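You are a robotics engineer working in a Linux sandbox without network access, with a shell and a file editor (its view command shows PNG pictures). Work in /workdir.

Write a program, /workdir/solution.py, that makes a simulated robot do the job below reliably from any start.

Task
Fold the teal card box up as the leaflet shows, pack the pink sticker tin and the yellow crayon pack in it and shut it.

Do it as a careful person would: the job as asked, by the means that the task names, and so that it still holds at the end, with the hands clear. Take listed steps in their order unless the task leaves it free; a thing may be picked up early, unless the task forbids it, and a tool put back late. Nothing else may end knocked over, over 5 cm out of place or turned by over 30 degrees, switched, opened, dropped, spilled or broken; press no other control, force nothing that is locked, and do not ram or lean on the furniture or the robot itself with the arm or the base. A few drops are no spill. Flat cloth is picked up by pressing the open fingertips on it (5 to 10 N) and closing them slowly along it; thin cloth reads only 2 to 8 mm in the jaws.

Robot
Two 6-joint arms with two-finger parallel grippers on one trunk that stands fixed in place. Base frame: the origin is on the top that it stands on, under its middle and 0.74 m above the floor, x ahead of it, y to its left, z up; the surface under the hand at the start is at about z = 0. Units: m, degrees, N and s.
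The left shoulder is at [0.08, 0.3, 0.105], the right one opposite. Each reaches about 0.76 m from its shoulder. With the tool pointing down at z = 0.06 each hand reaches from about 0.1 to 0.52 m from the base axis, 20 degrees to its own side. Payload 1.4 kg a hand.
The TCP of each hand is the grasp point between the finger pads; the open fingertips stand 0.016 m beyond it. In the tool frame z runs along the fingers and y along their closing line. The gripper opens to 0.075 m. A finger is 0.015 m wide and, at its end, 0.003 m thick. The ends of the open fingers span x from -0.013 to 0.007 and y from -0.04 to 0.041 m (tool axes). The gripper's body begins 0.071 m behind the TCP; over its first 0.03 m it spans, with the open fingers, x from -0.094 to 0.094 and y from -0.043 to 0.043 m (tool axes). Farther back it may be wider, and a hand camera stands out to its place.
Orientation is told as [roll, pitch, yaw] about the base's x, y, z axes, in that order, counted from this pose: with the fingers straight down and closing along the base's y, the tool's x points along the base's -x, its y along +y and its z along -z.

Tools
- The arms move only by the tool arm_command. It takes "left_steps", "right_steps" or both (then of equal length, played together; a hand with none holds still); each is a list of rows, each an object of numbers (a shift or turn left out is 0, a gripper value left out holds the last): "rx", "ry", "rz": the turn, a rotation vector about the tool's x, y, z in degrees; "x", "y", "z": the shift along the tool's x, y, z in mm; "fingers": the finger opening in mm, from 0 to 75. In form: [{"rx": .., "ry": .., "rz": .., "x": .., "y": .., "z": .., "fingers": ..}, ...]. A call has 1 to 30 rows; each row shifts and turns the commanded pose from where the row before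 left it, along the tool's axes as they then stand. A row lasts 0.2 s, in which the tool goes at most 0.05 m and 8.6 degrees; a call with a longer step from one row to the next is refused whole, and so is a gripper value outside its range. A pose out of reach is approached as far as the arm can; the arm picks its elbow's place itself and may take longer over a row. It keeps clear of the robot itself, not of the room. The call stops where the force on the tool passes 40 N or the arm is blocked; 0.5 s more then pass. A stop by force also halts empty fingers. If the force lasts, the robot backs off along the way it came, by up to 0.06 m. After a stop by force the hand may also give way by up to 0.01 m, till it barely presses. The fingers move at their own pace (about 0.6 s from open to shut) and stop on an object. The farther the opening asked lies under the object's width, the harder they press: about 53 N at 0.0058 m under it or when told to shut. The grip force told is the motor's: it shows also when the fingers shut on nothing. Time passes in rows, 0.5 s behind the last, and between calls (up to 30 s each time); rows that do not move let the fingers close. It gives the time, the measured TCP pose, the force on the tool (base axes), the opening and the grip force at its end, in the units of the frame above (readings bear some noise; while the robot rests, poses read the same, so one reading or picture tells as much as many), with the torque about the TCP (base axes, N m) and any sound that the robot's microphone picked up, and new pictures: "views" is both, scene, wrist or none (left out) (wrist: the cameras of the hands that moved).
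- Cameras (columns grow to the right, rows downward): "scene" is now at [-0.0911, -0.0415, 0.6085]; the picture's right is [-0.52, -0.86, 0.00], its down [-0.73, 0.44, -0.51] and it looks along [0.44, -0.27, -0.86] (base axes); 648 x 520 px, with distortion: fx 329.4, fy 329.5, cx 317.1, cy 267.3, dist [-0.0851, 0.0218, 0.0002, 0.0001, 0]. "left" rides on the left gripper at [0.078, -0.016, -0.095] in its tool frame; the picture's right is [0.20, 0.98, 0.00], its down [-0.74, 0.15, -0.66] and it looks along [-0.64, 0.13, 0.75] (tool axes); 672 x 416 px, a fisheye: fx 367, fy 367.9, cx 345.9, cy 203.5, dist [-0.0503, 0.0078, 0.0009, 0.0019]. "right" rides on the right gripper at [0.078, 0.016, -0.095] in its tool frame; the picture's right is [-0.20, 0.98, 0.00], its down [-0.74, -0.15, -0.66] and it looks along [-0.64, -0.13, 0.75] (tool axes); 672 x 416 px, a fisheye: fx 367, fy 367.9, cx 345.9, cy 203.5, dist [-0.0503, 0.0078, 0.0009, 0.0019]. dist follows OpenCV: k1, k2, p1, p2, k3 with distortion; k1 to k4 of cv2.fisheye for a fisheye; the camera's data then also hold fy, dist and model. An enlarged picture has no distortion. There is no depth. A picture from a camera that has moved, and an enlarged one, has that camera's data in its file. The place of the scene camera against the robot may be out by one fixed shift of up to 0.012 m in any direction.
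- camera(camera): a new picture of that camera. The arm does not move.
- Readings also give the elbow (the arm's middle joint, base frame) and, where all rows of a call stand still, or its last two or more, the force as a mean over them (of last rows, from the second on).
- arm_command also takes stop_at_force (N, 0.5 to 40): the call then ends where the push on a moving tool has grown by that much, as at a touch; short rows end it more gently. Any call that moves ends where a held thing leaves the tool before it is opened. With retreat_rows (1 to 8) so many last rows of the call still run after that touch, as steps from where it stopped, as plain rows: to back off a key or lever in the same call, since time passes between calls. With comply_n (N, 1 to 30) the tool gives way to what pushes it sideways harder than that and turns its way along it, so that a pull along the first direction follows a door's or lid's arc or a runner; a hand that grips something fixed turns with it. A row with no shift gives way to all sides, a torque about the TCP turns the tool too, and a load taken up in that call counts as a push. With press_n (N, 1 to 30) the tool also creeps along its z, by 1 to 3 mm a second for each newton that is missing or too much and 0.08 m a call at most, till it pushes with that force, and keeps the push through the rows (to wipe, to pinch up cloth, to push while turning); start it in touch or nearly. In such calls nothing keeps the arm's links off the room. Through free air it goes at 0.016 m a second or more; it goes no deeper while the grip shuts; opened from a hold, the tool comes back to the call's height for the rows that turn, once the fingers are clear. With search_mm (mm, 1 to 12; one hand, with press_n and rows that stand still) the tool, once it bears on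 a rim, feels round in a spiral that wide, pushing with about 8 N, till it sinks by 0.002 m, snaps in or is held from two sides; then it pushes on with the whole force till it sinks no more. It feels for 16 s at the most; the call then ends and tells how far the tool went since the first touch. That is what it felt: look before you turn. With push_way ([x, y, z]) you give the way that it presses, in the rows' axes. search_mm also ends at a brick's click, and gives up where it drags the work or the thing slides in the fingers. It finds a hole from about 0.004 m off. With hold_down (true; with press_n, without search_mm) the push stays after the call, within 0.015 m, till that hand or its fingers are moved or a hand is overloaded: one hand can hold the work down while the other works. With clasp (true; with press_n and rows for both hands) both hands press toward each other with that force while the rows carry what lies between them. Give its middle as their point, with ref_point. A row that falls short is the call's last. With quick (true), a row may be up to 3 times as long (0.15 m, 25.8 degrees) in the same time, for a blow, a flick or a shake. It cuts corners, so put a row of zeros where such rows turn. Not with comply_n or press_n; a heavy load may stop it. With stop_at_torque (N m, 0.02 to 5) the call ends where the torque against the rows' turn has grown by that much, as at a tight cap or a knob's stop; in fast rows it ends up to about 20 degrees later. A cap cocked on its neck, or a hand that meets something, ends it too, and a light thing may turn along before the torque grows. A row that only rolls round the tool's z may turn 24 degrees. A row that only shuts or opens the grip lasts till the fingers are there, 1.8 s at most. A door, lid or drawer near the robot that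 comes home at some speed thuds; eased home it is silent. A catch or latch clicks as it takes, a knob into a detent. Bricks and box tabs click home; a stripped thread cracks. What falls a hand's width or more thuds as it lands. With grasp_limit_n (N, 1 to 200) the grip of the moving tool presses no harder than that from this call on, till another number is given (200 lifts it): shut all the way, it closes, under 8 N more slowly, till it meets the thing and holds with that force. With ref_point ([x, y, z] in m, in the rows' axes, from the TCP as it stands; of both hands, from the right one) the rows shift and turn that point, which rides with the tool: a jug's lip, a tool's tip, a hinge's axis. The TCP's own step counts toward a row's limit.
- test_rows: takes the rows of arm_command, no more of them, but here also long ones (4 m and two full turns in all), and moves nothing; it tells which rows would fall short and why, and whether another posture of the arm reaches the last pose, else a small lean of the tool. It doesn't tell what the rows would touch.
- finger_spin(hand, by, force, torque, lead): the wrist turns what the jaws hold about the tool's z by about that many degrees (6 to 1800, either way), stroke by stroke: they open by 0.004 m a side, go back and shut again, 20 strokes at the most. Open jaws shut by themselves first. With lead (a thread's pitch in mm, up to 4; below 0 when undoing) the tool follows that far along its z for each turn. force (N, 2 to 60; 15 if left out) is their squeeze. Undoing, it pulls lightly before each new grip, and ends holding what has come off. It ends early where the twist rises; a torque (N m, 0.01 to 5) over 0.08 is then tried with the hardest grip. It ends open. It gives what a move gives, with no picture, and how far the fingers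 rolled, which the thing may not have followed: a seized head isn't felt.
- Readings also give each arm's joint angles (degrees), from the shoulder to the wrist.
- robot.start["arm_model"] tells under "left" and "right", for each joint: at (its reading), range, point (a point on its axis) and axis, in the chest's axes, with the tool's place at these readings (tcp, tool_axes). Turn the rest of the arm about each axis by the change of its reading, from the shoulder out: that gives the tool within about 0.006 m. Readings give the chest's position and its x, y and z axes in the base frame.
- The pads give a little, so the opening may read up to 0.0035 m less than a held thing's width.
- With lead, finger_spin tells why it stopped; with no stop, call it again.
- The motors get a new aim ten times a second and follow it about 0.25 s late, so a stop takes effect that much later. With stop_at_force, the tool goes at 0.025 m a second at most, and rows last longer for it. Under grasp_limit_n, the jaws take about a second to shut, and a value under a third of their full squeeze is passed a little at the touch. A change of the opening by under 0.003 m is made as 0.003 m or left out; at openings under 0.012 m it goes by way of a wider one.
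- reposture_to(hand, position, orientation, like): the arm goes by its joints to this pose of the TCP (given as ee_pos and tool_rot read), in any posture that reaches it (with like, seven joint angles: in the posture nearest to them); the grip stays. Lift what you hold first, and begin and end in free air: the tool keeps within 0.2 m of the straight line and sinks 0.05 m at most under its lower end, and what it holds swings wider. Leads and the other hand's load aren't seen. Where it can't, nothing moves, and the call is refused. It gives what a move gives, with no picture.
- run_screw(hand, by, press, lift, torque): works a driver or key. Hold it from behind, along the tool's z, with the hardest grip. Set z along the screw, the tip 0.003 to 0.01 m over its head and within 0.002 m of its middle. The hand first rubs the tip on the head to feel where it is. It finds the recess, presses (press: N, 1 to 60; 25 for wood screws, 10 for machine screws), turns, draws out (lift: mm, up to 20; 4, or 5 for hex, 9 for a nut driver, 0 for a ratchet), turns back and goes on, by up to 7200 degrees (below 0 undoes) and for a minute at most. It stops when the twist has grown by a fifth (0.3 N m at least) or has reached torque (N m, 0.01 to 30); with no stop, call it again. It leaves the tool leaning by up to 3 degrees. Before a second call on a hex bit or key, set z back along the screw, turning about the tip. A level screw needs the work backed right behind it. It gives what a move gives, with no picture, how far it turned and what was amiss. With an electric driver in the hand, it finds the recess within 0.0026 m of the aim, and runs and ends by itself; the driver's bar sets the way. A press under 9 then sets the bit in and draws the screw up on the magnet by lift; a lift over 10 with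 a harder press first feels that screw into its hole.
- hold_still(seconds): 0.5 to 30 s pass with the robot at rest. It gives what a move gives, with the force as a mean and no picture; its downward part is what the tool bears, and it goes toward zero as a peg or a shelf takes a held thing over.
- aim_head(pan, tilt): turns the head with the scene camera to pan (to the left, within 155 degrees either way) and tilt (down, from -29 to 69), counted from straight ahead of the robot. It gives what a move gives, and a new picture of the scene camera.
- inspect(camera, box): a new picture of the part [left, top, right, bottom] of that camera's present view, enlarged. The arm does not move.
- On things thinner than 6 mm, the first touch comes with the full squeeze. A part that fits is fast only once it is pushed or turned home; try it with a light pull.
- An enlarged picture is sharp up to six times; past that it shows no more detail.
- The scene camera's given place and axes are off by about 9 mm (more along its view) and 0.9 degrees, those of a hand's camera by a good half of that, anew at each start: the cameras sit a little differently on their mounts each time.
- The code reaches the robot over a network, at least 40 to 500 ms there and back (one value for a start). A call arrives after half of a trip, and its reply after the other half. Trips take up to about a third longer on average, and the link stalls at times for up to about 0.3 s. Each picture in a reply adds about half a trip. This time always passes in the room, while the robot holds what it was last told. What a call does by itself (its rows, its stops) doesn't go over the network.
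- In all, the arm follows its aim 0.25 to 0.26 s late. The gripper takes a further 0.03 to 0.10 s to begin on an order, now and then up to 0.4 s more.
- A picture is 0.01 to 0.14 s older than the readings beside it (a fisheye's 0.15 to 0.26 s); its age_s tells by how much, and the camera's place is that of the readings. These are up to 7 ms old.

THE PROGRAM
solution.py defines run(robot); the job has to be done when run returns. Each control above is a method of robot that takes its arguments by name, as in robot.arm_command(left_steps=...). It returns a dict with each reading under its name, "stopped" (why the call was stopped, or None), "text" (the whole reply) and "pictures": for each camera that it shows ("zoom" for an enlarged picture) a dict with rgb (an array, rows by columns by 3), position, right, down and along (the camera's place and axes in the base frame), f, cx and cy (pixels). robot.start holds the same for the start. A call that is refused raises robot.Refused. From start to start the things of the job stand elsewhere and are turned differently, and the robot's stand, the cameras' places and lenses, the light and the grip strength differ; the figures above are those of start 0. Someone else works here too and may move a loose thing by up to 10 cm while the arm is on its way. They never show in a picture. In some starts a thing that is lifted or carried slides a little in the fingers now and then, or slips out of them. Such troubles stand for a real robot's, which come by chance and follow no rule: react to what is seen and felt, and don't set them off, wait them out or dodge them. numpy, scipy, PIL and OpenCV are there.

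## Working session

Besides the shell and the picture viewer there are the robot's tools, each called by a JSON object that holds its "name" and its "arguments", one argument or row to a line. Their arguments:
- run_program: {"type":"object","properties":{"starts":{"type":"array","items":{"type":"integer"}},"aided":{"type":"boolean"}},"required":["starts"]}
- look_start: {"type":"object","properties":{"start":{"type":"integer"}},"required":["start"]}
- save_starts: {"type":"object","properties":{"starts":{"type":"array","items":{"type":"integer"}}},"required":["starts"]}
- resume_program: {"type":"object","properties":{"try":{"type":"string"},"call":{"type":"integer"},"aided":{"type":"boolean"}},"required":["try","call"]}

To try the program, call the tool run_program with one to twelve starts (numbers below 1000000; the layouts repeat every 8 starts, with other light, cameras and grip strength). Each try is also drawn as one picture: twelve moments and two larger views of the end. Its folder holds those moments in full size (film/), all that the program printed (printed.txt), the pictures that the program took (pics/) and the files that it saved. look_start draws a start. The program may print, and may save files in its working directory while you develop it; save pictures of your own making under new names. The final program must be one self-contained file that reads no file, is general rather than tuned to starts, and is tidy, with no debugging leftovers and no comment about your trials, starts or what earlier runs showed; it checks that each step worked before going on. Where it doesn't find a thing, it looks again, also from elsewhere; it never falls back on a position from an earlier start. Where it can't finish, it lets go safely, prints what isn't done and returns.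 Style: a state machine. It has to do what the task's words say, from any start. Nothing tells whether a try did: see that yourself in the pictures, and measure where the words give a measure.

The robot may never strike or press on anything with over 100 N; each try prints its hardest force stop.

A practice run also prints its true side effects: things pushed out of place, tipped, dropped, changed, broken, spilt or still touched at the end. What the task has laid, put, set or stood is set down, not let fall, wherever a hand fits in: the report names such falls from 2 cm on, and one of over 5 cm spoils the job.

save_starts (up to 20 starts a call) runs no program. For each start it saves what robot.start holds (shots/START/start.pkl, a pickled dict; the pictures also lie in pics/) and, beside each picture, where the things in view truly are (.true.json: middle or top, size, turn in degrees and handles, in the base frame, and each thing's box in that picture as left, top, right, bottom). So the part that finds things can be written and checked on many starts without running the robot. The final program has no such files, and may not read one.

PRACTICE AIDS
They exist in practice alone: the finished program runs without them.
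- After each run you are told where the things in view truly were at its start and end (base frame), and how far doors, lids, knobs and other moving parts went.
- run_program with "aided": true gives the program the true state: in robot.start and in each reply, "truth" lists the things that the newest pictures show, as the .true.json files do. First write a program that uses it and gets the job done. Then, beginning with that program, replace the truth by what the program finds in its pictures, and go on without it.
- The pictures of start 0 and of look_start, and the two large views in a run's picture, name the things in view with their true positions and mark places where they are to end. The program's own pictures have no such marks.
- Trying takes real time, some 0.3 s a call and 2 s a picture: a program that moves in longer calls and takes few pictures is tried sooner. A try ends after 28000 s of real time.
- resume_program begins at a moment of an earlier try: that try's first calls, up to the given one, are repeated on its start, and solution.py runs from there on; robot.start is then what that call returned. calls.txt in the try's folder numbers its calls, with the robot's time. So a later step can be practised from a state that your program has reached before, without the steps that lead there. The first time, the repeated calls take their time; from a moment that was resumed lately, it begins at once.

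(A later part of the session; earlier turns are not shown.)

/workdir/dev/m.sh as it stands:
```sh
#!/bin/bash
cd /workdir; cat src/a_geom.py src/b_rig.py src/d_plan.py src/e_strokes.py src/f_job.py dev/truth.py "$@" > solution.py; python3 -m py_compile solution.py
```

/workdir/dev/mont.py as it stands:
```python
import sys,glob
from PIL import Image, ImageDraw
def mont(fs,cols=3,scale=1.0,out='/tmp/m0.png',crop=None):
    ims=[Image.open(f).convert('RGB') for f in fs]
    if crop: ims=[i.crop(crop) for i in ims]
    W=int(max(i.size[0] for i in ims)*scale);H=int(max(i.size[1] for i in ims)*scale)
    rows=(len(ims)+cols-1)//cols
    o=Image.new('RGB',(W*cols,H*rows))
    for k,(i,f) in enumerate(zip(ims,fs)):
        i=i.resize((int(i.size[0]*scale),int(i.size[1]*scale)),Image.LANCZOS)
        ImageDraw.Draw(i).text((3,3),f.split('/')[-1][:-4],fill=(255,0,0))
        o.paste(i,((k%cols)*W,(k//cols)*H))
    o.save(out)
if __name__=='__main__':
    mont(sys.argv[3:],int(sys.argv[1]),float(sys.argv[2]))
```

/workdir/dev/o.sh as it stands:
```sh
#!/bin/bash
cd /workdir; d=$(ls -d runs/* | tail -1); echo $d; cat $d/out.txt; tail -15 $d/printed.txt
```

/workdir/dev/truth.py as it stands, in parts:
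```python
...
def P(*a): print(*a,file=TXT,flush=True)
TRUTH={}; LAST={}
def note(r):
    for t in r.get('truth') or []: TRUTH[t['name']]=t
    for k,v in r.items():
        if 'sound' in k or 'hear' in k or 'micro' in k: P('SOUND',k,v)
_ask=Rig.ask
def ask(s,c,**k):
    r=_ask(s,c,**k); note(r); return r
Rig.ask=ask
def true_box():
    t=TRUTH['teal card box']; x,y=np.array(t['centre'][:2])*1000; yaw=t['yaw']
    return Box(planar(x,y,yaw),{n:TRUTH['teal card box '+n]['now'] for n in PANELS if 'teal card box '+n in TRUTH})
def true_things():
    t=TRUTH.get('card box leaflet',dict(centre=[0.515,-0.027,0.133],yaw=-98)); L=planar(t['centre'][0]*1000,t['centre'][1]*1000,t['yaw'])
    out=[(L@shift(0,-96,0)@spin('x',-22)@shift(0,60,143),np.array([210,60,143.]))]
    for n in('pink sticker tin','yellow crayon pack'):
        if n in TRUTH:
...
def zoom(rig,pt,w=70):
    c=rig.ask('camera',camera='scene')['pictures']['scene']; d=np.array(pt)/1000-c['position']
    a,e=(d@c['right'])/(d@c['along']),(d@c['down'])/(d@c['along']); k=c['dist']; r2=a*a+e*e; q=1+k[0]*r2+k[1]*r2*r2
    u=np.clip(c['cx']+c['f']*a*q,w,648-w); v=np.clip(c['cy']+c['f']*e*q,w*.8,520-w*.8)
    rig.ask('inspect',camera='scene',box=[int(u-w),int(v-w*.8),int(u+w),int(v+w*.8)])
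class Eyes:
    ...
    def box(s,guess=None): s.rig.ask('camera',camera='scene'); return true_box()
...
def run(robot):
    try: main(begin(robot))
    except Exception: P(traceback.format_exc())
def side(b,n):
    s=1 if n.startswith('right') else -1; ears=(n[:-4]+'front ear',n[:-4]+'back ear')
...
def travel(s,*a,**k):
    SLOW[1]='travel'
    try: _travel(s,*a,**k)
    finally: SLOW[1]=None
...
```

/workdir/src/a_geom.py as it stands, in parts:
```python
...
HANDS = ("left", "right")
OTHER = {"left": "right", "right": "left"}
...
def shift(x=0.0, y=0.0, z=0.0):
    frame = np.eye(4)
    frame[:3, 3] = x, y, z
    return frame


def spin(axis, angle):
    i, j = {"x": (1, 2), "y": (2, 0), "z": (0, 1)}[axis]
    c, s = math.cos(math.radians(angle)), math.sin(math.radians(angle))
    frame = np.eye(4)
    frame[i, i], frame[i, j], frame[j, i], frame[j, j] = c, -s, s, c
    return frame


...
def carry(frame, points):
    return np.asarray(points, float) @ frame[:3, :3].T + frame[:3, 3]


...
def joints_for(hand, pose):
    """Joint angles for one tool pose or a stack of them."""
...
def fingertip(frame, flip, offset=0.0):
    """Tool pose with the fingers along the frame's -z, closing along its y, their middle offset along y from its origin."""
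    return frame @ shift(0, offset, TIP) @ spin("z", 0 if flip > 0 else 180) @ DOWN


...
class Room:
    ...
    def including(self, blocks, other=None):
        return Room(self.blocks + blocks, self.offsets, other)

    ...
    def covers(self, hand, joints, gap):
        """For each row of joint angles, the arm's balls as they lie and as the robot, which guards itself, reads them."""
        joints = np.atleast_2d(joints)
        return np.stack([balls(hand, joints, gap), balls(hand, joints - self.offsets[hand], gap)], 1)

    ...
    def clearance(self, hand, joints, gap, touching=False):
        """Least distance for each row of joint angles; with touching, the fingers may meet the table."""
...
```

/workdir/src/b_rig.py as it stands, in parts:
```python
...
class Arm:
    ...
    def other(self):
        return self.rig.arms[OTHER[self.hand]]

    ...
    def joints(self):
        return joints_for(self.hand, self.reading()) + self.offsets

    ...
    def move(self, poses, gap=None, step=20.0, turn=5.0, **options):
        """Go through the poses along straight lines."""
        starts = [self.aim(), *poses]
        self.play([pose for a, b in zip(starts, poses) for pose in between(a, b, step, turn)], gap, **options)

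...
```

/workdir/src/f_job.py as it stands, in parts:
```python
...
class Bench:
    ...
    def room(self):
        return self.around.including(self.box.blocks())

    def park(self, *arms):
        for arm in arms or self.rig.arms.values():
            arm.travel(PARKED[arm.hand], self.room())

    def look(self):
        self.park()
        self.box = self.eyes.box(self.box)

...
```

```bash
cd /workdir && ls runs/010_start6; cat dev/t3.py; cat dev/t4.py; tail -32 runs/010_start6/solution.py
```

```text
calls.txt
film
film.png
log.pkl
pics
printed.txt
solution.py
import sys,re,pickle; sys.path.insert(0,'/workdir/src')
from a_geom import *
from scipy.optimize import minimize
np.set_printoptions(precision=0,suppress=True,linewidth=170)
D=pickle.load(open('runs/022_start6/probe.pkl','rb'))+[({'right':q},t) for q,t in pickle.load(open('runs/018_start6/probe.pkl','rb'))]
S1=[];S2=[]
for Q,t in D:
    ks=[int(k) for k in re.findall(r'\(row (\d+):',t)]; k=min(ks) if ks else None; n=len(list(Q.values())[0])
    if k==1: continue
    idx=[(k-2,1),(k-1,-1)]+[(i,1) for i in range(k-5,-1,-5)][:1] if k else [(i,1) for i in range(n-1,8,-4)]
    for i,y in idx:
        if len(Q)==1:
            (h,q),=Q.items(); S1.append((q[i]*([-1,1,1,1,-1,-1] if h=='left' else 1),y))
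        elif not(k and 'other' not in t): S2.append((Q['left'][i],Q['right'][i],y))
def frames(h,q):
    T,P,n=chain(h,q); out,side=arm_plane(np.radians(q[:,0])); F=[]
    for i in range(3):
        a=unit(P[:,i+1]-P[:,i]); f=np.zeros((len(q),3,4)); f[...,0]=a; f[...,1]=cross(side,a); f[...,2]=side; f[...,3]=P[:,i]; F.append(f)
    if h=='left':
        T=T@np.diag([1,-1,1,1.])
    F.append(T[:,:3]); return np.stack(F,1)
fing=FINGER_BALLS+[0,25,0,0]
B0=[[0,a,0,0,42] for a in(0,55,110,165,220)]+[[0,264,0,0,48]]+[[1,a,b,0,38] for a,b in((40,-45),(90,-38),(140,-28),(195,-14),(252,0))]+[[2,35,0,0,36],[2,74,-40,0,36],[2,74,-65,0,26],[2,37,-35,0,34]]
B0+=[[3,*b] for b in HAND_BALLS]+[[3,*b] for b in fing]+[[3,*b*[1,-1,1,1]] for b in fing]
B0=np.array(B0,float); fr=B0[:,0].astype(int); X0=B0[:,1:]; nb=len(B0); hand=np.where(fr>=2)[0]
free=np.zeros((nb,4)); free[:-18,3]=1; free[(fr==1)|(fr==2),:2]=.3
q1=np.array([s[0] for s in S1]); y1=np.array([s[1] for s in S1]); F1=frames('right',q1)[:,fr]
FL=frames('left',np.array([s[0] for s in S2]))[:,fr]; FR=frames('right',np.array([s[1] for s in S2]))[:,fr]; y2=np.array([s[2] for s in S2])
G0=np.array([35,0,0,-30,42,104,40,10,20,45,45.])  # mast r, x, y, lean, plate half xyz, margin own, margin other, foot column r, z
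def cen(F,X): return np.einsum('nbij,bj->nbi',F[...,:3],X[:,:3])+F[...,3]
def d1(X,G,C=None):
    C=cen(F1,X) if C is None else C; r=X[:,3]
    m=np.hypot(C[...,0]-G[1]-G[3]*C[...,2]/300,C[...,1]-G[2])-G[0]-r
    p=np.linalg.norm(np.maximum(np.abs(C[:,hand]-FOOT['right'])-G[4:7],0),axis=-1)-r[hand]
    c=np.linalg.norm(C[:,hand]-FOOT['right']-[0,0,G[10]],axis=-1)-r[hand]-G[9]
    o=(np.linalg.norm(C[:,hand,None]-C[:,None,:5],axis=-1)-r[hand,None]-r[:5]-G[7]).reshape(len(C),-1)
    return np.concatenate([m,p,c,o],1)
def d2(X,G,A=None,B=None):
    A=cen(FL,X) if A is None else A; B=cen(FR,X) if B is None else B
    return (np.sqrt(np.maximum(dot(A,A)[:,:,None]+dot(B,B)[:,None]-2*A@B.transpose(0,2,1),1))-X[:,3,None]-X[:,3]-G[8]).reshape(len(A),-1)
def rep(X,G):
    for n,d,y in(('body',d1(X,G).min(1),y1),('arms',d2(X,G).min(1),y2)): print(n,'bad',np.percentile(d[y<0],[5,25,50,75,95,99,100]),'ok',np.percentile(d[y>0],[0,1,5,25]),len(y))
rep(X0,G0)
X=X0.copy(); G=G0.copy(); mX=0;mG=0;vX=0;vG=0; nh=len(hand)
for it in range(110):
    gX=np.zeros_like(X); gG=np.zeros_like(G); C=cen(F1,X); d=d1(X,G,C); k=d.argmin(1); v=d.min(1); w=-y1*np.where(y1<0,2.5,1)/(1+np.exp(np.clip(y1*v/2,-30,30)))
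    for n in np.where(np.abs(w)>.02)[0]:
        j=k[n]; W=w[n]
        if j<nb:
            b=j; c=C[n,b]; e=unit(np.array([c[0]-G[1]-G[3]*c[2]/300,c[1]-G[2],0])); gG[0]-=W; gG[1]-=W*e[0]; gG[3]-=W*e[0]*c[2]/300
        elif j<nb+nh:
            b=hand[j-nb]; c=C[n,b]-FOOT['right']; e=unit(np.maximum(np.abs(c)-G[4:7],0)); gG[4:7]-=W*e; e=e*np.sign(c)
        elif j<nb+2*nh:
            b=hand[j-nb-nh]; e=unit(C[n,b]-FOOT['right']-[0,0,G[10]]); gG[9]-=W; gG[10]-=W*e[2]
        else:
            b,a=divmod(j-nb-2*nh,5); b=hand[b]; e=unit(C[n,b]-C[n,a]); gX[a,:3]-=W*F1[n,a,:,:3].T@e; gX[a,3]-=W; gG[7]-=W
        gX[b,:3]+=W*F1[n,b,:,:3].T@e; gX[b,3]-=W
    A=cen(FL,X);B=cen(FR,X); d=d2(X,G,A,B); k=d.argmin(1); v=d.min(1); w=-y2*np.where(y2<0,2.5,1)/(1+np.exp(np.clip(y2*v/2,-30,30)))
    for n in np.where(np.abs(w)>.02)[0]:
        a,b=divmod(k[n],nb); e=unit(A[n,a]-B[n,b]); W=w[n]
        gX[a,:3]+=W*FL[n,a,:,:3].T@e; gX[b,:3]-=W*FR[n,b,:,:3].T@e; gX[a,3]-=W; gX[b,3]-=W; gG[8]-=W
    gX=(gX+.04*(X-X0))*free; gG+=.02*(G-G0); lr=.6*(1-it/115)
    mX=.8*mX+.2*gX; vX=.95*vX+.05*gX**2; mG=.8*mG+.2*gG; vG=.95*vG+.05*gG**2
    X-=lr*mX/(np.sqrt(vX)+.3); G-=lr*mG/(np.sqrt(vG)+.3)
rep(X,G); print(G)
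for f,a,b in list(zip(fr,X,X0))[:-18]: print(f,a,b)
pickle.dump((fr,X,G),open('/tmp/balls.pkl','wb'))

d=d2(X,G); v=d.min(1); k=d.argmin(1)
print([(int(v[i]),*map(int,divmod(k[i],nb))) for i in np.argsort(-v) if y2[i]<0][:40])
print([(int(v[i]),*map(int,divmod(k[i],nb))) for i in np.argsort(v) if y2[i]>0][:40])
d=d1(X,G); v=d.min(1); k=d.argmin(1)
def nm(j): return ('m',int(j)) if j<nb else ('p',int(hand[j-nb])) if j<nb+nh else ('c',int(hand[j-nb-nh])) if j<nb+2*nh else ('o',int(hand[(j-nb-2*nh)//5]),int((j-nb-2*nh)%5))
print([(int(v[i]),*nm(k[i])) for i in np.argsort(-v) if y1[i]<0][:40])
import sys,re,pickle; sys.path.insert(0,'/workdir/src')
from a_geom import *
np.set_printoptions(precision=0,suppress=True,linewidth=170)
D=pickle.load(open('runs/022_start6/probe.pkl','rb'))+[({'right':q},t) for q,t in pickle.load(open('runs/018_start6/probe.pkl','rb'))]
A=[];B=[];R=Room([])
for Q,t in D:
    ks=[int(k) for k in re.findall(r'\(row (\d+):',t)]
    if not ks or min(ks)==1: continue
    k=min(ks)-1
    if len(Q)==1:
        (h,q),=Q.items(); A.append(R.clearance(h,q[k],50,True)[0])
    elif 'other' in t: B.append(arms_apart(balls('left',Q['left'][k][None],50),balls('right',Q['right'][k][None],50)[0])[0])
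for x in A,B: print(np.percentile(x,[5,25,50,75,90,95,99,100]))
    D=math.hypot(qr,qz); c=(D*D-L1*L1-L2*L2)/(2*L1*L2)
    over=max(0,abs(c)-1); e=math.acos(max(-1,min(1,c)))
    j2=math.atan2(qr,qz)-math.atan2(L2*math.sin(e),L1+L2*math.cos(e))
    j3=math.degrees(e)+BEND; j2=math.degrees(j2)
    q=np.array([math.degrees(az),j2,j3,math.degrees(s)-j2-j3,j5,j6])
    sg=-1 if h=='left' else 1
    q[0]*=sg
    q[4]=180-q[4]; q[5]=-q[5]
    m=min((q-LIM[:,0]).min(),(LIM[:,1]-q).min(),math.degrees(e)-15)-over*500
    S=np.array([*BASE[h],SH_Z])+er*SH_R
    E=S+L1*(er*math.sin(math.radians(j2))+ez*math.cos(math.radians(j2)))
    return q,m,(S,E,W-a*L3,W,n)
def run(robot):
    b=Bot(robot); B,yaw=frame(b)
    b.scene=b.note(robot.aim_head(pan=-12,tilt=62))['pictures']['scene']
    for u in (-0.085,0.085):
        for v in (-0.13,0.0,0.13,0.27): zoom(b,B(u,v,0),62)
    rng=np.random.default_rng(1)
    for h,sg in (('right',-1),('left',1)):
        home=at([0.28,sg*0.33,0.13],tool(0,90*-sg,-15))
        b.go(h,[home])
        n=0
        while n<14:
            tip=[rng.uniform(0.16,0.3),rng.uniform(-0.2,0.05) if sg<0 else rng.uniform(-0.12,0.15),rng.uniform(0.04,0.1)]
            w=at(tip,tool(-sg*rng.uniform(-20,110),rng.uniform(0,360),rng.uniform(0,35)),(0,75,30)[n%3])
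            rows=b.rows(h,[w])
            if min(ik(h,x[1],x[2])[1] for x in rows)<4: continue
            W=ik(h,w[0],w[1])[2][3]
            if W[0]>0.37 or np.hypot(W[0],W[1])<0.15: continue
            b.go(h,[w]); b.note(robot.camera(camera=h)); n+=1
        b.go(h,[at([0.25,sg*0.2,0.12],tool(0)),home])
    b.save()
```

```bash
cd /workdir && python3 - <<'E'
s=open('dev/truth.py').read()
s=s.replace('''    r=_ask(s,c,**k); note(r); return r''','''    r=_ask(s,c,**k); note(r)
    if r.get('pictures'): SNAPS.append((r['pictures'],{a:v for a,v in s.reply.items() if a not in('pictures','truth','text','arm_model')},dict(TRUTH)))
    return r''').replace('TRUTH={}; LAST={}','TRUTH={}; LAST={}; SNAPS=[]')
s=s.replace('''    except Exception: P(traceback.format_exc())''','''    except Exception: P(traceback.format_exc())
    pickle.dump(SNAPS,open('snaps.pkl','wb'))''')
s=s.replace('''x,y=np.array(t['centre'][:2])*1000; yaw=t['yaw']''','''x,y=np.array(t['centre'][:2])*1000; yaw=t['yaw']
    for n in('lid','back wall'):
        u=TRUTH.get('teal card box '+n)
        if u and 'axis' in u and abs(TRUTH.get('teal card box back wall',{}).get('now',0))<3:
            d=np.array(u['centre'][:2])*1000-[x,y]; y2=math.degrees(math.atan2(-d[0],d[1]))
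            if abs(y2-yaw)<0.8: yaw=y2; break''')
open('dev/truth.py','w').write(s)
E
cat > /tmp/x.py <<'E'
def main(b):
    for h in HANDS: b.rig.offsets[h][:]=0
    b.park(); b.look(); zoom(b.rig,carry(b.box.place,[0,60,0]),150)
    rng=np.random.default_rng(1)
    for h in HANDS:
        arm=b.rig.arms[h]; n=0; room=b.room()
        for _ in range(4000):
            T=fingertip(b.box.place@shift(rng.uniform(-130,130),rng.uniform(-180,300),rng.uniform(55,90))@spin('z',rng.uniform(0,360))@spin('x',rng.uniform(0,35))@spin('z',rng.uniform(0,360)),1)
            q=joints_for(h,T)
            r2=room.including([],room.covers(OTHER[h],arm.other().joints(),75)[0])
            if r2.clearance(h,q,75)[0]<25: continue
            g=(0,36,75)[n%3]
            arm.travel(T,room,g,views='wrist'); n+=1
            if n%4==0:
                for d in([8,0,0],[-8,0,0],[0,8,0],[0,-8,0])[(n//4)%2*2:][:2]:
                    arm.move([T@shift(*d)]); arm.move([T]); b.rig.ask('camera',camera=h)
            if n>=24: break
        b.park(arm)
E
dev/m.sh /tmp/x.py
```

```text
(no output)
```

{"name": "run_program", "arguments": {
  "starts": [6,2,3],
  "aided": true
}}

```text
start 6: the program ran to its end; ended at 231 s after 134 calls; force stops 0; side effects: none; picture: runs/048_start6/film.png
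truly, at the start (base frame, m): teal card box middle [0.214, -0.122, 0.002], turned 1.0 degrees; pink sticker tin middle [0.169, -0.439, 0.009], turned 30.0 degrees; teal card box inside top [0.214, -0.12, 0.003], turned 1.0 degrees; yellow crayon pack middle [0.328, -0.404, 0.008], turned 32.0 degrees; teal card box right lid wing middle [0.321, 0.099, 0.002], turned to 0.0 degrees (shut 90.0, open 0.0); teal card box lid flap middle [0.211, 0.196, 0.002], turned to 0.0 degrees (shut 90.0, open 0.0); teal card box lid middle [0.212, 0.095, 0.002], turned to 0.0 degrees (shut 90.0, open 0.0); teal card box right back ear middle [0.334, -0.013, 0.002], turned to 0.0 degrees (shut 90.0, open 0.0); card box leaflet middle [0.515, -0.027, 0.133], turned -98.0 degrees; teal card box left lid wing middle [0.102, 0.097, 0.002], turned to 0.0 degrees (shut 90.0, open 0.0); teal card box back wall middle [0.213, -0.011, 0.002], turned to -0.0 degrees (shut 90.0, open 0.0); teal card box inner wall middle [0.216, -0.297, 0.002], turned to -0.0 degrees (shut 90.0, open 0.0); teal card box wall top middle [0.216, -0.265, 0.002], turned to -0.0 degrees (shut 90.0, open 0.0); teal card box left front ear middle [0.095, -0.231, 0.002], turned to -0.0 degrees (shut 90.0, open 0.0); teal card box right side middle [0.335, -0.12, 0.002], turned to -0.0 degrees (shut 90.0, open 0.0); teal card box front wall middle [0.215, -0.232, 0.002], turned to -0.0 degrees (shut 90.0, open 0.0)
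truly, at the end (base frame, m): teal card box middle [0.214, -0.122, 0.002], turned 1.0 degrees; pink sticker tin middle [0.169, -0.439, 0.009], turned 30.0 degrees; teal card box inside top [0.214, -0.12, 0.003], turned 1.0 degrees; yellow crayon pack middle [0.328, -0.404, 0.008], turned 32.0 degrees; teal card box inner wall middle [0.216, -0.297, 0.002], turned to -0.0 degrees (shut 90.0, open 0.0); teal card box wall top middle [0.216, -0.265, 0.002], turned to -0.0 degrees (shut 90.0, open 0.0); teal card box front wall middle [0.215, -0.232, 0.002], turned to -0.0 degrees (shut 90.0, open 0.0); teal card box lid flap middle [0.211, 0.196, 0.002], turned to 0.0 degrees (shut 90.0, open 0.0); teal card box right front ear middle [0.336, -0.228, 0.002], turned to -0.0 degrees (shut 90.0, open 0.0); teal card box left front ear middle [0.095, -0.231, 0.002], turned to -0.0 degrees (shut 90.0, open 0.0); teal card box lid middle [0.212, 0.095, 0.002], turned to 0.0 degrees (shut 90.0, open 0.0); teal card box right side middle [0.335, -0.12, 0.002], turned to -0.0 degrees (shut 90.0, open 0.0); teal card box right lid wing middle [0.321, 0.099, 0.002], turned to 0.0 degrees (shut 90.0, open 0.0); teal card box left side middle [0.094, -0.123, 0.002], turned to 0.0 degrees (shut 90.0, open 0.0); teal card box left lid wing middle [0.102, 0.097, 0.002], turned to 0.0 degrees (shut 90.0, open 0.0)
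truly, parts that move: teal card box right lid wing turns from 90 (shut) to 0 (open) degrees: 0 at the start, 0 to 0 on the way, 0 at the end; teal card box lid flap turns from 90 (shut) to 0 (open) degrees: 0 at the start, 0 to 0 on the way, 0 at the end; teal card box lid turns from 90 (shut) to 0 (open) degrees: 0 at the start, 0 to 0 on the way, 0 at the end; teal card box right back ear turns from 90 (shut) to 0 (open) degrees: 0 at the start, 0 to 0 on the way, 0 at the end; teal card box left lid wing turns from 90 (shut) to 0 (open) degrees: 0 at the start, 0 to 0 on the way, 0 at the end; teal card box back wall turns from 90 (shut) to 0 (open) degrees: -0 at the start, -0 to -0 on the way, -0 at the end; teal card box inner wall turns from 90 (shut) to 0 (open) degrees: -0 at the start, -0 to -0 on the way, -0 at the end; teal card box wall top turns from 90 (shut) to 0 (open) degrees: -0 at the start, -0 to -0 on the way, -0 at the end

start 2: the program ran to its end; ended at 276 s after 139 calls; force stops 0; side effects: none; picture: runs/048_start2/film.png
truly, at the start (base frame, m): teal card box middle [0.165, 0.125, 0.002], turned 12.0 degrees; pink sticker tin middle [0.037, -0.107, 0.009], turned 11.0 degrees; teal card box inside top [0.165, 0.127, 0.003], turned 12.0 degrees; yellow crayon pack middle [0.219, -0.141, 0.008], turned 6.0 degrees; teal card box right back ear middle [0.261, 0.256, 0.002], turned to 0.0 degrees (shut 90.0, open 0.0); card box leaflet middle [0.459, 0.308, 0.133], turned -76.0 degrees; teal card box right lid wing middle [0.227, 0.363, 0.002], turned to 0.0 degrees (shut 90.0, open 0.0); teal card box right side middle [0.283, 0.15, 0.002], turned to -0.0 degrees (shut 90.0, open 0.0); teal card box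 back wall middle [0.142, 0.234, 0.002], turned to -0.0 degrees (shut 90.0, open 0.0); teal card box lid middle [0.12, 0.337, 0.002], turned to 0.0 degrees (shut 90.0, open 0.0); teal card box lid flap middle [0.1, 0.436, 0.002], turned to 0.0 degrees (shut 90.0, open 0.0); teal card box right front ear middle [0.305, 0.045, 0.002], turned to -0.0 degrees (shut 90.0, open 0.0); teal card box left lid wing middle [0.013, 0.318, 0.002], turned to 0.0 degrees (shut 90.0, open 0.0); teal card box left back ear middle [0.025, 0.206, 0.002], turned to 0.0 degrees (shut 90.0, open 0.0); teal card box front wall middle [0.188, 0.017, 0.002], turned to -0.0 degrees (shut 90.0, open 0.0); teal card box inner wall middle [0.202, -0.046, 0.002], turned to -0.0 degrees (shut 90.0, open 0.0)
truly, at the end (base frame, m): teal card box middle [0.165, 0.125, 0.002], turned 12.0 degrees; pink sticker tin middle [0.037, -0.107, 0.009], turned 11.0 degrees; teal card box inside top [0.165, 0.127, 0.003], turned 12.0 degrees; yellow crayon pack middle [0.219, -0.141, 0.008], turned 6.0 degrees; teal card box right lid wing middle [0.227, 0.363, 0.002], turned to 0.0 degrees (shut 90.0, open 0.0); teal card box lid middle [0.12, 0.337, 0.002], turned to 0.0 degrees (shut 90.0, open 0.0); teal card box lid flap middle [0.1, 0.436, 0.002], turned to 0.0 degrees (shut 90.0, open 0.0); teal card box right back ear middle [0.261, 0.256, 0.002], turned to 0.0 degrees (shut 90.0, open 0.0); card box leaflet middle [0.459, 0.308, 0.133], turned -76.0 degrees; teal card box back wall middle [0.142, 0.234, 0.002], turned to -0.0 degrees (shut 90.0, open 0.0); teal card box left lid wing middle [0.013, 0.318, 0.002], turned to 0.0 degrees (shut 90.0, open 0.0); teal card box right side middle [0.283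, 0.15, 0.002], turned to -0.0 degrees (shut 90.0, open 0.0); teal card box left back ear middle [0.025, 0.206, 0.002], turned to 0.0 degrees (shut 90.0, open 0.0); teal card box inner wall middle [0.202, -0.046, 0.002], turned to -0.0 degrees (shut 90.0, open 0.0); teal card box left side middle [0.047, 0.1, 0.002], turned to 0.0 degrees (shut 90.0, open 0.0); pink tea beaker middle [0.284, -0.79, 0.045], turned -90.0 degrees
truly, parts that move: teal card box right back ear turns from 90 (shut) to 0 (open) degrees: 0 at the start, 0 to 0 on the way, 0 at the end; teal card box right lid wing turns from 90 (shut) to 0 (open) degrees: 0 at the start, 0 to 0 on the way, 0 at the end; teal card box right side turns from 90 (shut) to 0 (open) degrees: -0 at the start, -0 to -0 on the way, -0 at the end; teal card box back wall turns from 90 (shut) to 0 (open) degrees: -0 at the start, -0 to -0 on the way, -0 at the end; teal card box lid turns from 90 (shut) to 0 (open) degrees: 0 at the start, 0 to 0 on the way, 0 at the end; teal card box lid flap turns from 90 (shut) to 0 (open) degrees: 0 at the start, 0 to 0 on the way, 0 at the end; teal card box right front ear turns from 90 (shut) to 0 (open) degrees: -0 at the start, -0 to -0 on the way, -0 at the end; teal card box left lid wing turns from 90 (shut) to 0 (open) degrees: 0 at the start, 0 to 0 on the way, 0 at the end

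start 3: the program ran to its end; ended at 307 s after 139 calls; force stops 0; side effects: none; picture: runs/048_start3/film.png
truly, at the start (base frame, m): teal card box middle [0.19, 0.111, 0.002], turned -8.0 degrees; pink sticker tin middle [0.059, -0.168, 0.009], turned 31.0 degrees; teal card box inside top [0.19, 0.113, 0.003], turned -8.0 degrees; yellow crayon pack middle [0.21, -0.225, 0.008], turned 27.0 degrees; card box leaflet middle [0.52, 0.224, 0.133], turned -87.0 degrees; teal card box right lid wing middle [0.329, 0.313, 0.002], turned to 0.0 degrees (shut 90.0, open 0.0); teal card box right back ear middle [0.324, 0.201, 0.002], turned to 0.0 degrees (shut 90.0, open 0.0); teal card box lid middle [0.221, 0.325, 0.002], turned to 0.0 degrees (shut 90.0, open 0.0); teal card box back wall middle [0.206, 0.221, 0.002], turned to -0.0 degrees (shut 90.0, open 0.0); teal card box lid flap middle [0.235, 0.425, 0.002], turned to 0.0 degrees (shut 90.0, open 0.0); teal card box right side middle [0.309, 0.094, 0.002], turned to -0.0 degrees (shut 90.0, open 0.0); teal card box left lid wing middle [0.113, 0.344, 0.002], turned to 0.0 degrees (shut 90.0, open 0.0); teal card box right front ear middle [0.294, -0.012, 0.002], turned to -0.0 degrees (shut 90.0, open 0.0); teal card box left back ear middle [0.086, 0.235, 0.002], turned to 0.0 degrees (shut 90.0, open 0.0); teal card box inner wall middle [0.165, -0.062, 0.002], turned to -0.0 degrees (shut 90.0, open 0.0); teal card box wall top middle [0.17, -0.03, 0.002], turned to -0.0 degrees (shut 90.0, open 0.0)
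truly, at the end (base frame, m): teal card box middle [0.19, 0.111, 0.002], turned -8.0 degrees; pink sticker tin middle [0.059, -0.168, 0.009], turned 31.0 degrees; teal card box inside top [0.19, 0.113, 0.003], turned -8.0 degrees; yellow crayon pack middle [0.21, -0.225, 0.008], turned 27.0 degrees; teal card box lid flap middle [0.235, 0.425, 0.002], turned to 0.0 degrees (shut 90.0, open 0.0); teal card box lid middle [0.221, 0.325, 0.002], turned to 0.0 degrees (shut 90.0, open 0.0); teal card box right lid wing middle [0.329, 0.313, 0.002], turned to 0.0 degrees (shut 90.0, open 0.0); teal card box left lid wing middle [0.113, 0.344, 0.002], turned to 0.0 degrees (shut 90.0, open 0.0); teal card box back wall middle [0.206, 0.221, 0.002], turned to -0.0 degrees (shut 90.0, open 0.0); teal card box right back ear middle [0.324, 0.201, 0.002], turned to 0.0 degrees (shut 90.0, open 0.0); teal card box left back ear middle [0.086, 0.235, 0.002], turned to 0.0 degrees (shut 90.0, open 0.0); card box leaflet middle [0.52, 0.224, 0.133], turned -87.0 degrees; teal card box right side middle [0.309, 0.094, 0.002], turned to -0.0 degrees (shut 90.0, open 0.0); teal card box left side middle [0.07, 0.128, 0.002], turned to 0.0 degrees (shut 90.0, open 0.0); teal card box inner wall middle [0.165, -0.062, 0.002], turned to -0.0 degrees (shut 90.0, open 0.0); pink tea beaker middle [0.284, -0.79, 0.045], turned -90.0 degrees
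truly, parts that move: teal card box right lid wing turns from 90 (shut) to 0 (open) degrees: 0 at the start, 0 to 0 on the way, 0 at the end; teal card box right back ear turns from 90 (shut) to 0 (open) degrees: 0 at the start, 0 to 0 on the way, 0 at the end; teal card box lid turns from 90 (shut) to 0 (open) degrees: 0 at the start, 0 to 0 on the way, 0 at the end; teal card box back wall turns from 90 (shut) to 0 (open) degrees: -0 at the start, -0 to -0 on the way, -0 at the end; teal card box lid flap turns from 90 (shut) to 0 (open) degrees: 0 at the start, 0 to 0 on the way, 0 at the end; teal card box right side turns from 90 (shut) to 0 (open) degrees: -0 at the start, -0 to -0 on the way, -0 at the end; teal card box left lid wing turns from 90 (shut) to 0 (open) degrees: 0 at the start, 0 to 0 on the way, 0 at the end; teal card box right front ear turns from 90 (shut) to 0 (open) degrees: -0 at the start, -0 to -0 on the way, -0 at the end
```

```bash
cd /workdir && for d in $(ls -d runs/* | tail -3); do echo $d; cat $d/out.txt | cut -c1-160 | tail -5; ls $d/pics/*.png | wc -l; done
```

```text
runs/048_start2
SET l tip [162.3 152.3 129.8] lag [0. 0. 0.] F [-1.5 -0.9 -0.6] gap 75.0 box 165 125 12 0 
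88
runs/048_start3
SET l tip [165.2 225.2 104.8] lag [0. 0. 0.] F [-0.   0.2  0.4] gap 75.0 box 190 111 -8 0 
88
runs/048_start6
SET l tip [176.1 430.6  94.7] lag [0. 0. 0.] F [ 1.3  0.8 -0.1] gap 75.1 box 214 -122 1 0 
83
```

```bash
cd /workdir && cat > /tmp/x.py <<'E'
def main(b):
    b.park(); b.look(); zoom(b.rig,carry(b.box.place,[0,60,0]),150); zoom(b.rig,carry(b.box.place,[0,0,20]),90)
    rng=np.random.default_rng(1)
    for h in HANDS:
        arm=b.rig.arms[h]; n=0; room=b.room()
        for _ in range(4000):
            T=fingertip(b.box.place@shift(rng.uniform(-110,110),rng.uniform(-150,150),rng.uniform(50,110))@spin('z',rng.uniform(0,360))@spin('x',rng.uniform(0,30))@spin('z',rng.uniform(0,360)),1)
            q=joints_for(h,T)
            r2=room.including([],room.covers(OTHER[h],arm.other().joints(),75)[0])
            if r2.clearance(h,q,75)[0]<20: continue
            arm.travel(T,room,(0,36,75)[n%3],views='wrist'); n+=1
            if n>=6: break
        b.park(arm)
E
dev/m.sh /tmp/x.py
```

```text
(no output)
```

{"name": "resume_program", "arguments": {
  "try": "031_start6",
  "call": 292,
  "aided": true
}}

```text
start 6: the program ran to its end; ended at 671 s after 25 calls; force stops 0; side effects: none; picture: runs/049_start6/film.png
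truly, at the start (base frame, m): teal card box middle [0.214, -0.122, 0.002], turned 1.0 degrees; pink sticker tin middle [0.169, -0.439, 0.009], turned 30.0 degrees; teal card box inside top [0.214, -0.12, 0.003], turned 1.0 degrees; yellow crayon pack middle [0.328, -0.404, 0.008], turned 32.0 degrees; teal card box right lid wing middle [0.321, 0.099, 0.002], turned to 0.0 degrees (shut 90.0, open 0.0); teal card box lid flap middle [0.211, 0.196, 0.002], turned to 0.0 degrees (shut 90.0, open 0.0); teal card box lid middle [0.212, 0.095, 0.002], turned to 0.0 degrees (shut 90.0, open 0.0); teal card box right back ear middle [0.334, -0.013, 0.002], turned to 0.0 degrees (shut 90.0, open 0.0); card box leaflet middle [0.515, -0.027, 0.133], turned -98.0 degrees; teal card box left lid wing middle [0.102, 0.097, 0.002], turned to 0.0 degrees (shut 90.0, open 0.0); teal card box back wall middle [0.213, -0.011, 0.002], turned to -0.0 degrees (shut 90.0, open 0.0); teal card box inner wall middle [0.216, -0.297, 0.002], turned to -0.0 degrees (shut 90.0, open 0.0); teal card box wall top middle [0.216, -0.265, 0.002], turned to -0.0 degrees (shut 90.0, open 0.0); teal card box left front ear middle [0.095, -0.231, 0.002], turned to -0.0 degrees (shut 90.0, open 0.0); teal card box right side middle [0.335, -0.12, 0.002], turned to -0.0 degrees (shut 90.0, open 0.0); teal card box front wall middle [0.215, -0.232, 0.002], turned to -0.0 degrees (shut 90.0, open 0.0)
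truly, at the end (base frame, m): teal card box middle [0.282, 0.08, 0.002], turned -7.0 degrees; pink sticker tin middle [0.169, -0.439, 0.009], turned 30.0 degrees; teal card box inside top [0.282, 0.082, 0.003], turned -7.0 degrees; yellow crayon pack middle [0.328, -0.404, 0.008], turned 32.0 degrees; teal card box lid flap middle [0.32, 0.395, 0.002], turned to 0.0 degrees (shut 90.0, open 0.0); teal card box left lid wing middle [0.199, 0.311, 0.002], turned to 0.2 degrees (shut 90.0, open 0.0); teal card box lid middle [0.308, 0.295, 0.002], turned to -0.1 degrees (shut 90.0, open 0.0); teal card box left back ear middle [0.225, 0.17, 0.034], turned to 81.7 degrees (shut 90.0, open 0.0); teal card box right lid wing middle [0.417, 0.285, 0.002], turned to 0.3 degrees (shut 90.0, open 0.0); teal card box back wall middle [0.295, 0.19, 0.002], turned to 0.1 degrees (shut 90.0, open 0.0); teal card box right back ear middle [0.359, 0.153, 0.036], turned to 84.0 degrees (shut 90.0, open 0.0); teal card box left side middle [0.187, 0.092, 0.03], turned to 81.7 degrees (shut 90.0, open 0.0); teal card box inner wall middle [0.265, -0.057, 0.075], turned to 12.3 degrees (shut 90.0, open 0.0); teal card box wall top middle [0.267, -0.042, 0.047], turned to 1.4 degrees (shut 90.0, open 0.0); teal card box right side middle [0.378, 0.069, 0.03], turned to 78.4 degrees (shut 90.0, open 0.0); teal card box front wall middle [0.269, -0.02, 0.023], turned to 47.8 degrees (shut 90.0, open 0.0)
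truly, parts that move: teal card box right lid wing turns from 90 (shut) to 0 (open) degrees: 0 at the start, 0 to 0.3 on the way, 0.3 at the end; teal card box lid flap turns from 90 (shut) to 0 (open) degrees: 0 at the start, 0 to 0 on the way, 0 at the end; teal card box lid turns from 90 (shut) to 0 (open) degrees: 0 at the start, -0.1 to 0 on the way, -0.1 at the end; teal card box right back ear turns from 90 (shut) to 0 (open) degrees: 0 at the start, 0 to 84 on the way, 84 at the end; teal card box left lid wing turns from 90 (shut) to 0 (open) degrees: 0 at the start, 0 to 0.2 on the way, 0.2 at the end; teal card box back wall turns from 90 (shut) to 0 (open) degrees: -0 at the start, -0 to 0.1 on the way, 0.1 at the end; teal card box inner wall turns from 90 (shut) to 0 (open) degrees: -0 at the start, -0 to 12.3 on the way, 12.3 at the end; teal card box wall top turns from 90 (shut) to 0 (open) degrees: -0 at the start, -0 to 1.4 on the way, 1.4 at the end
```

```bash
cd /workdir && dev/o.sh | cut -c1-190 | head; d=$(ls -d runs/* | tail -1); python3 dev/mont.py 2 1 $d/pics/*zoom.png $(ls $d/pics/*left.png | head -2) $(ls $d/pics/*right.png | head -2); cat $(ls $d/pics/*zoom.json | head -1)
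```

```text
runs/049_start6
SET l tip [-79.9 317.6 239.1] lag [0. 0. 0.] F [ 0.3  0.2 -0.8] gap 0.0 box 282 80 -7 0 lbe=82 rbe=84 ls=82 iw=12 rs=78 fw=48
{"position": [-0.0947, -0.0238, 0.5993], "right": [-0.3429, -0.9394, 0.0], "down": [-0.8583, 0.3133, -0.4064], "along": [0.3817, -0.1393, -0.9137], "f": 716.2, "cx": 646.1, "cy": 299.9, "age_s": 0.024}
```

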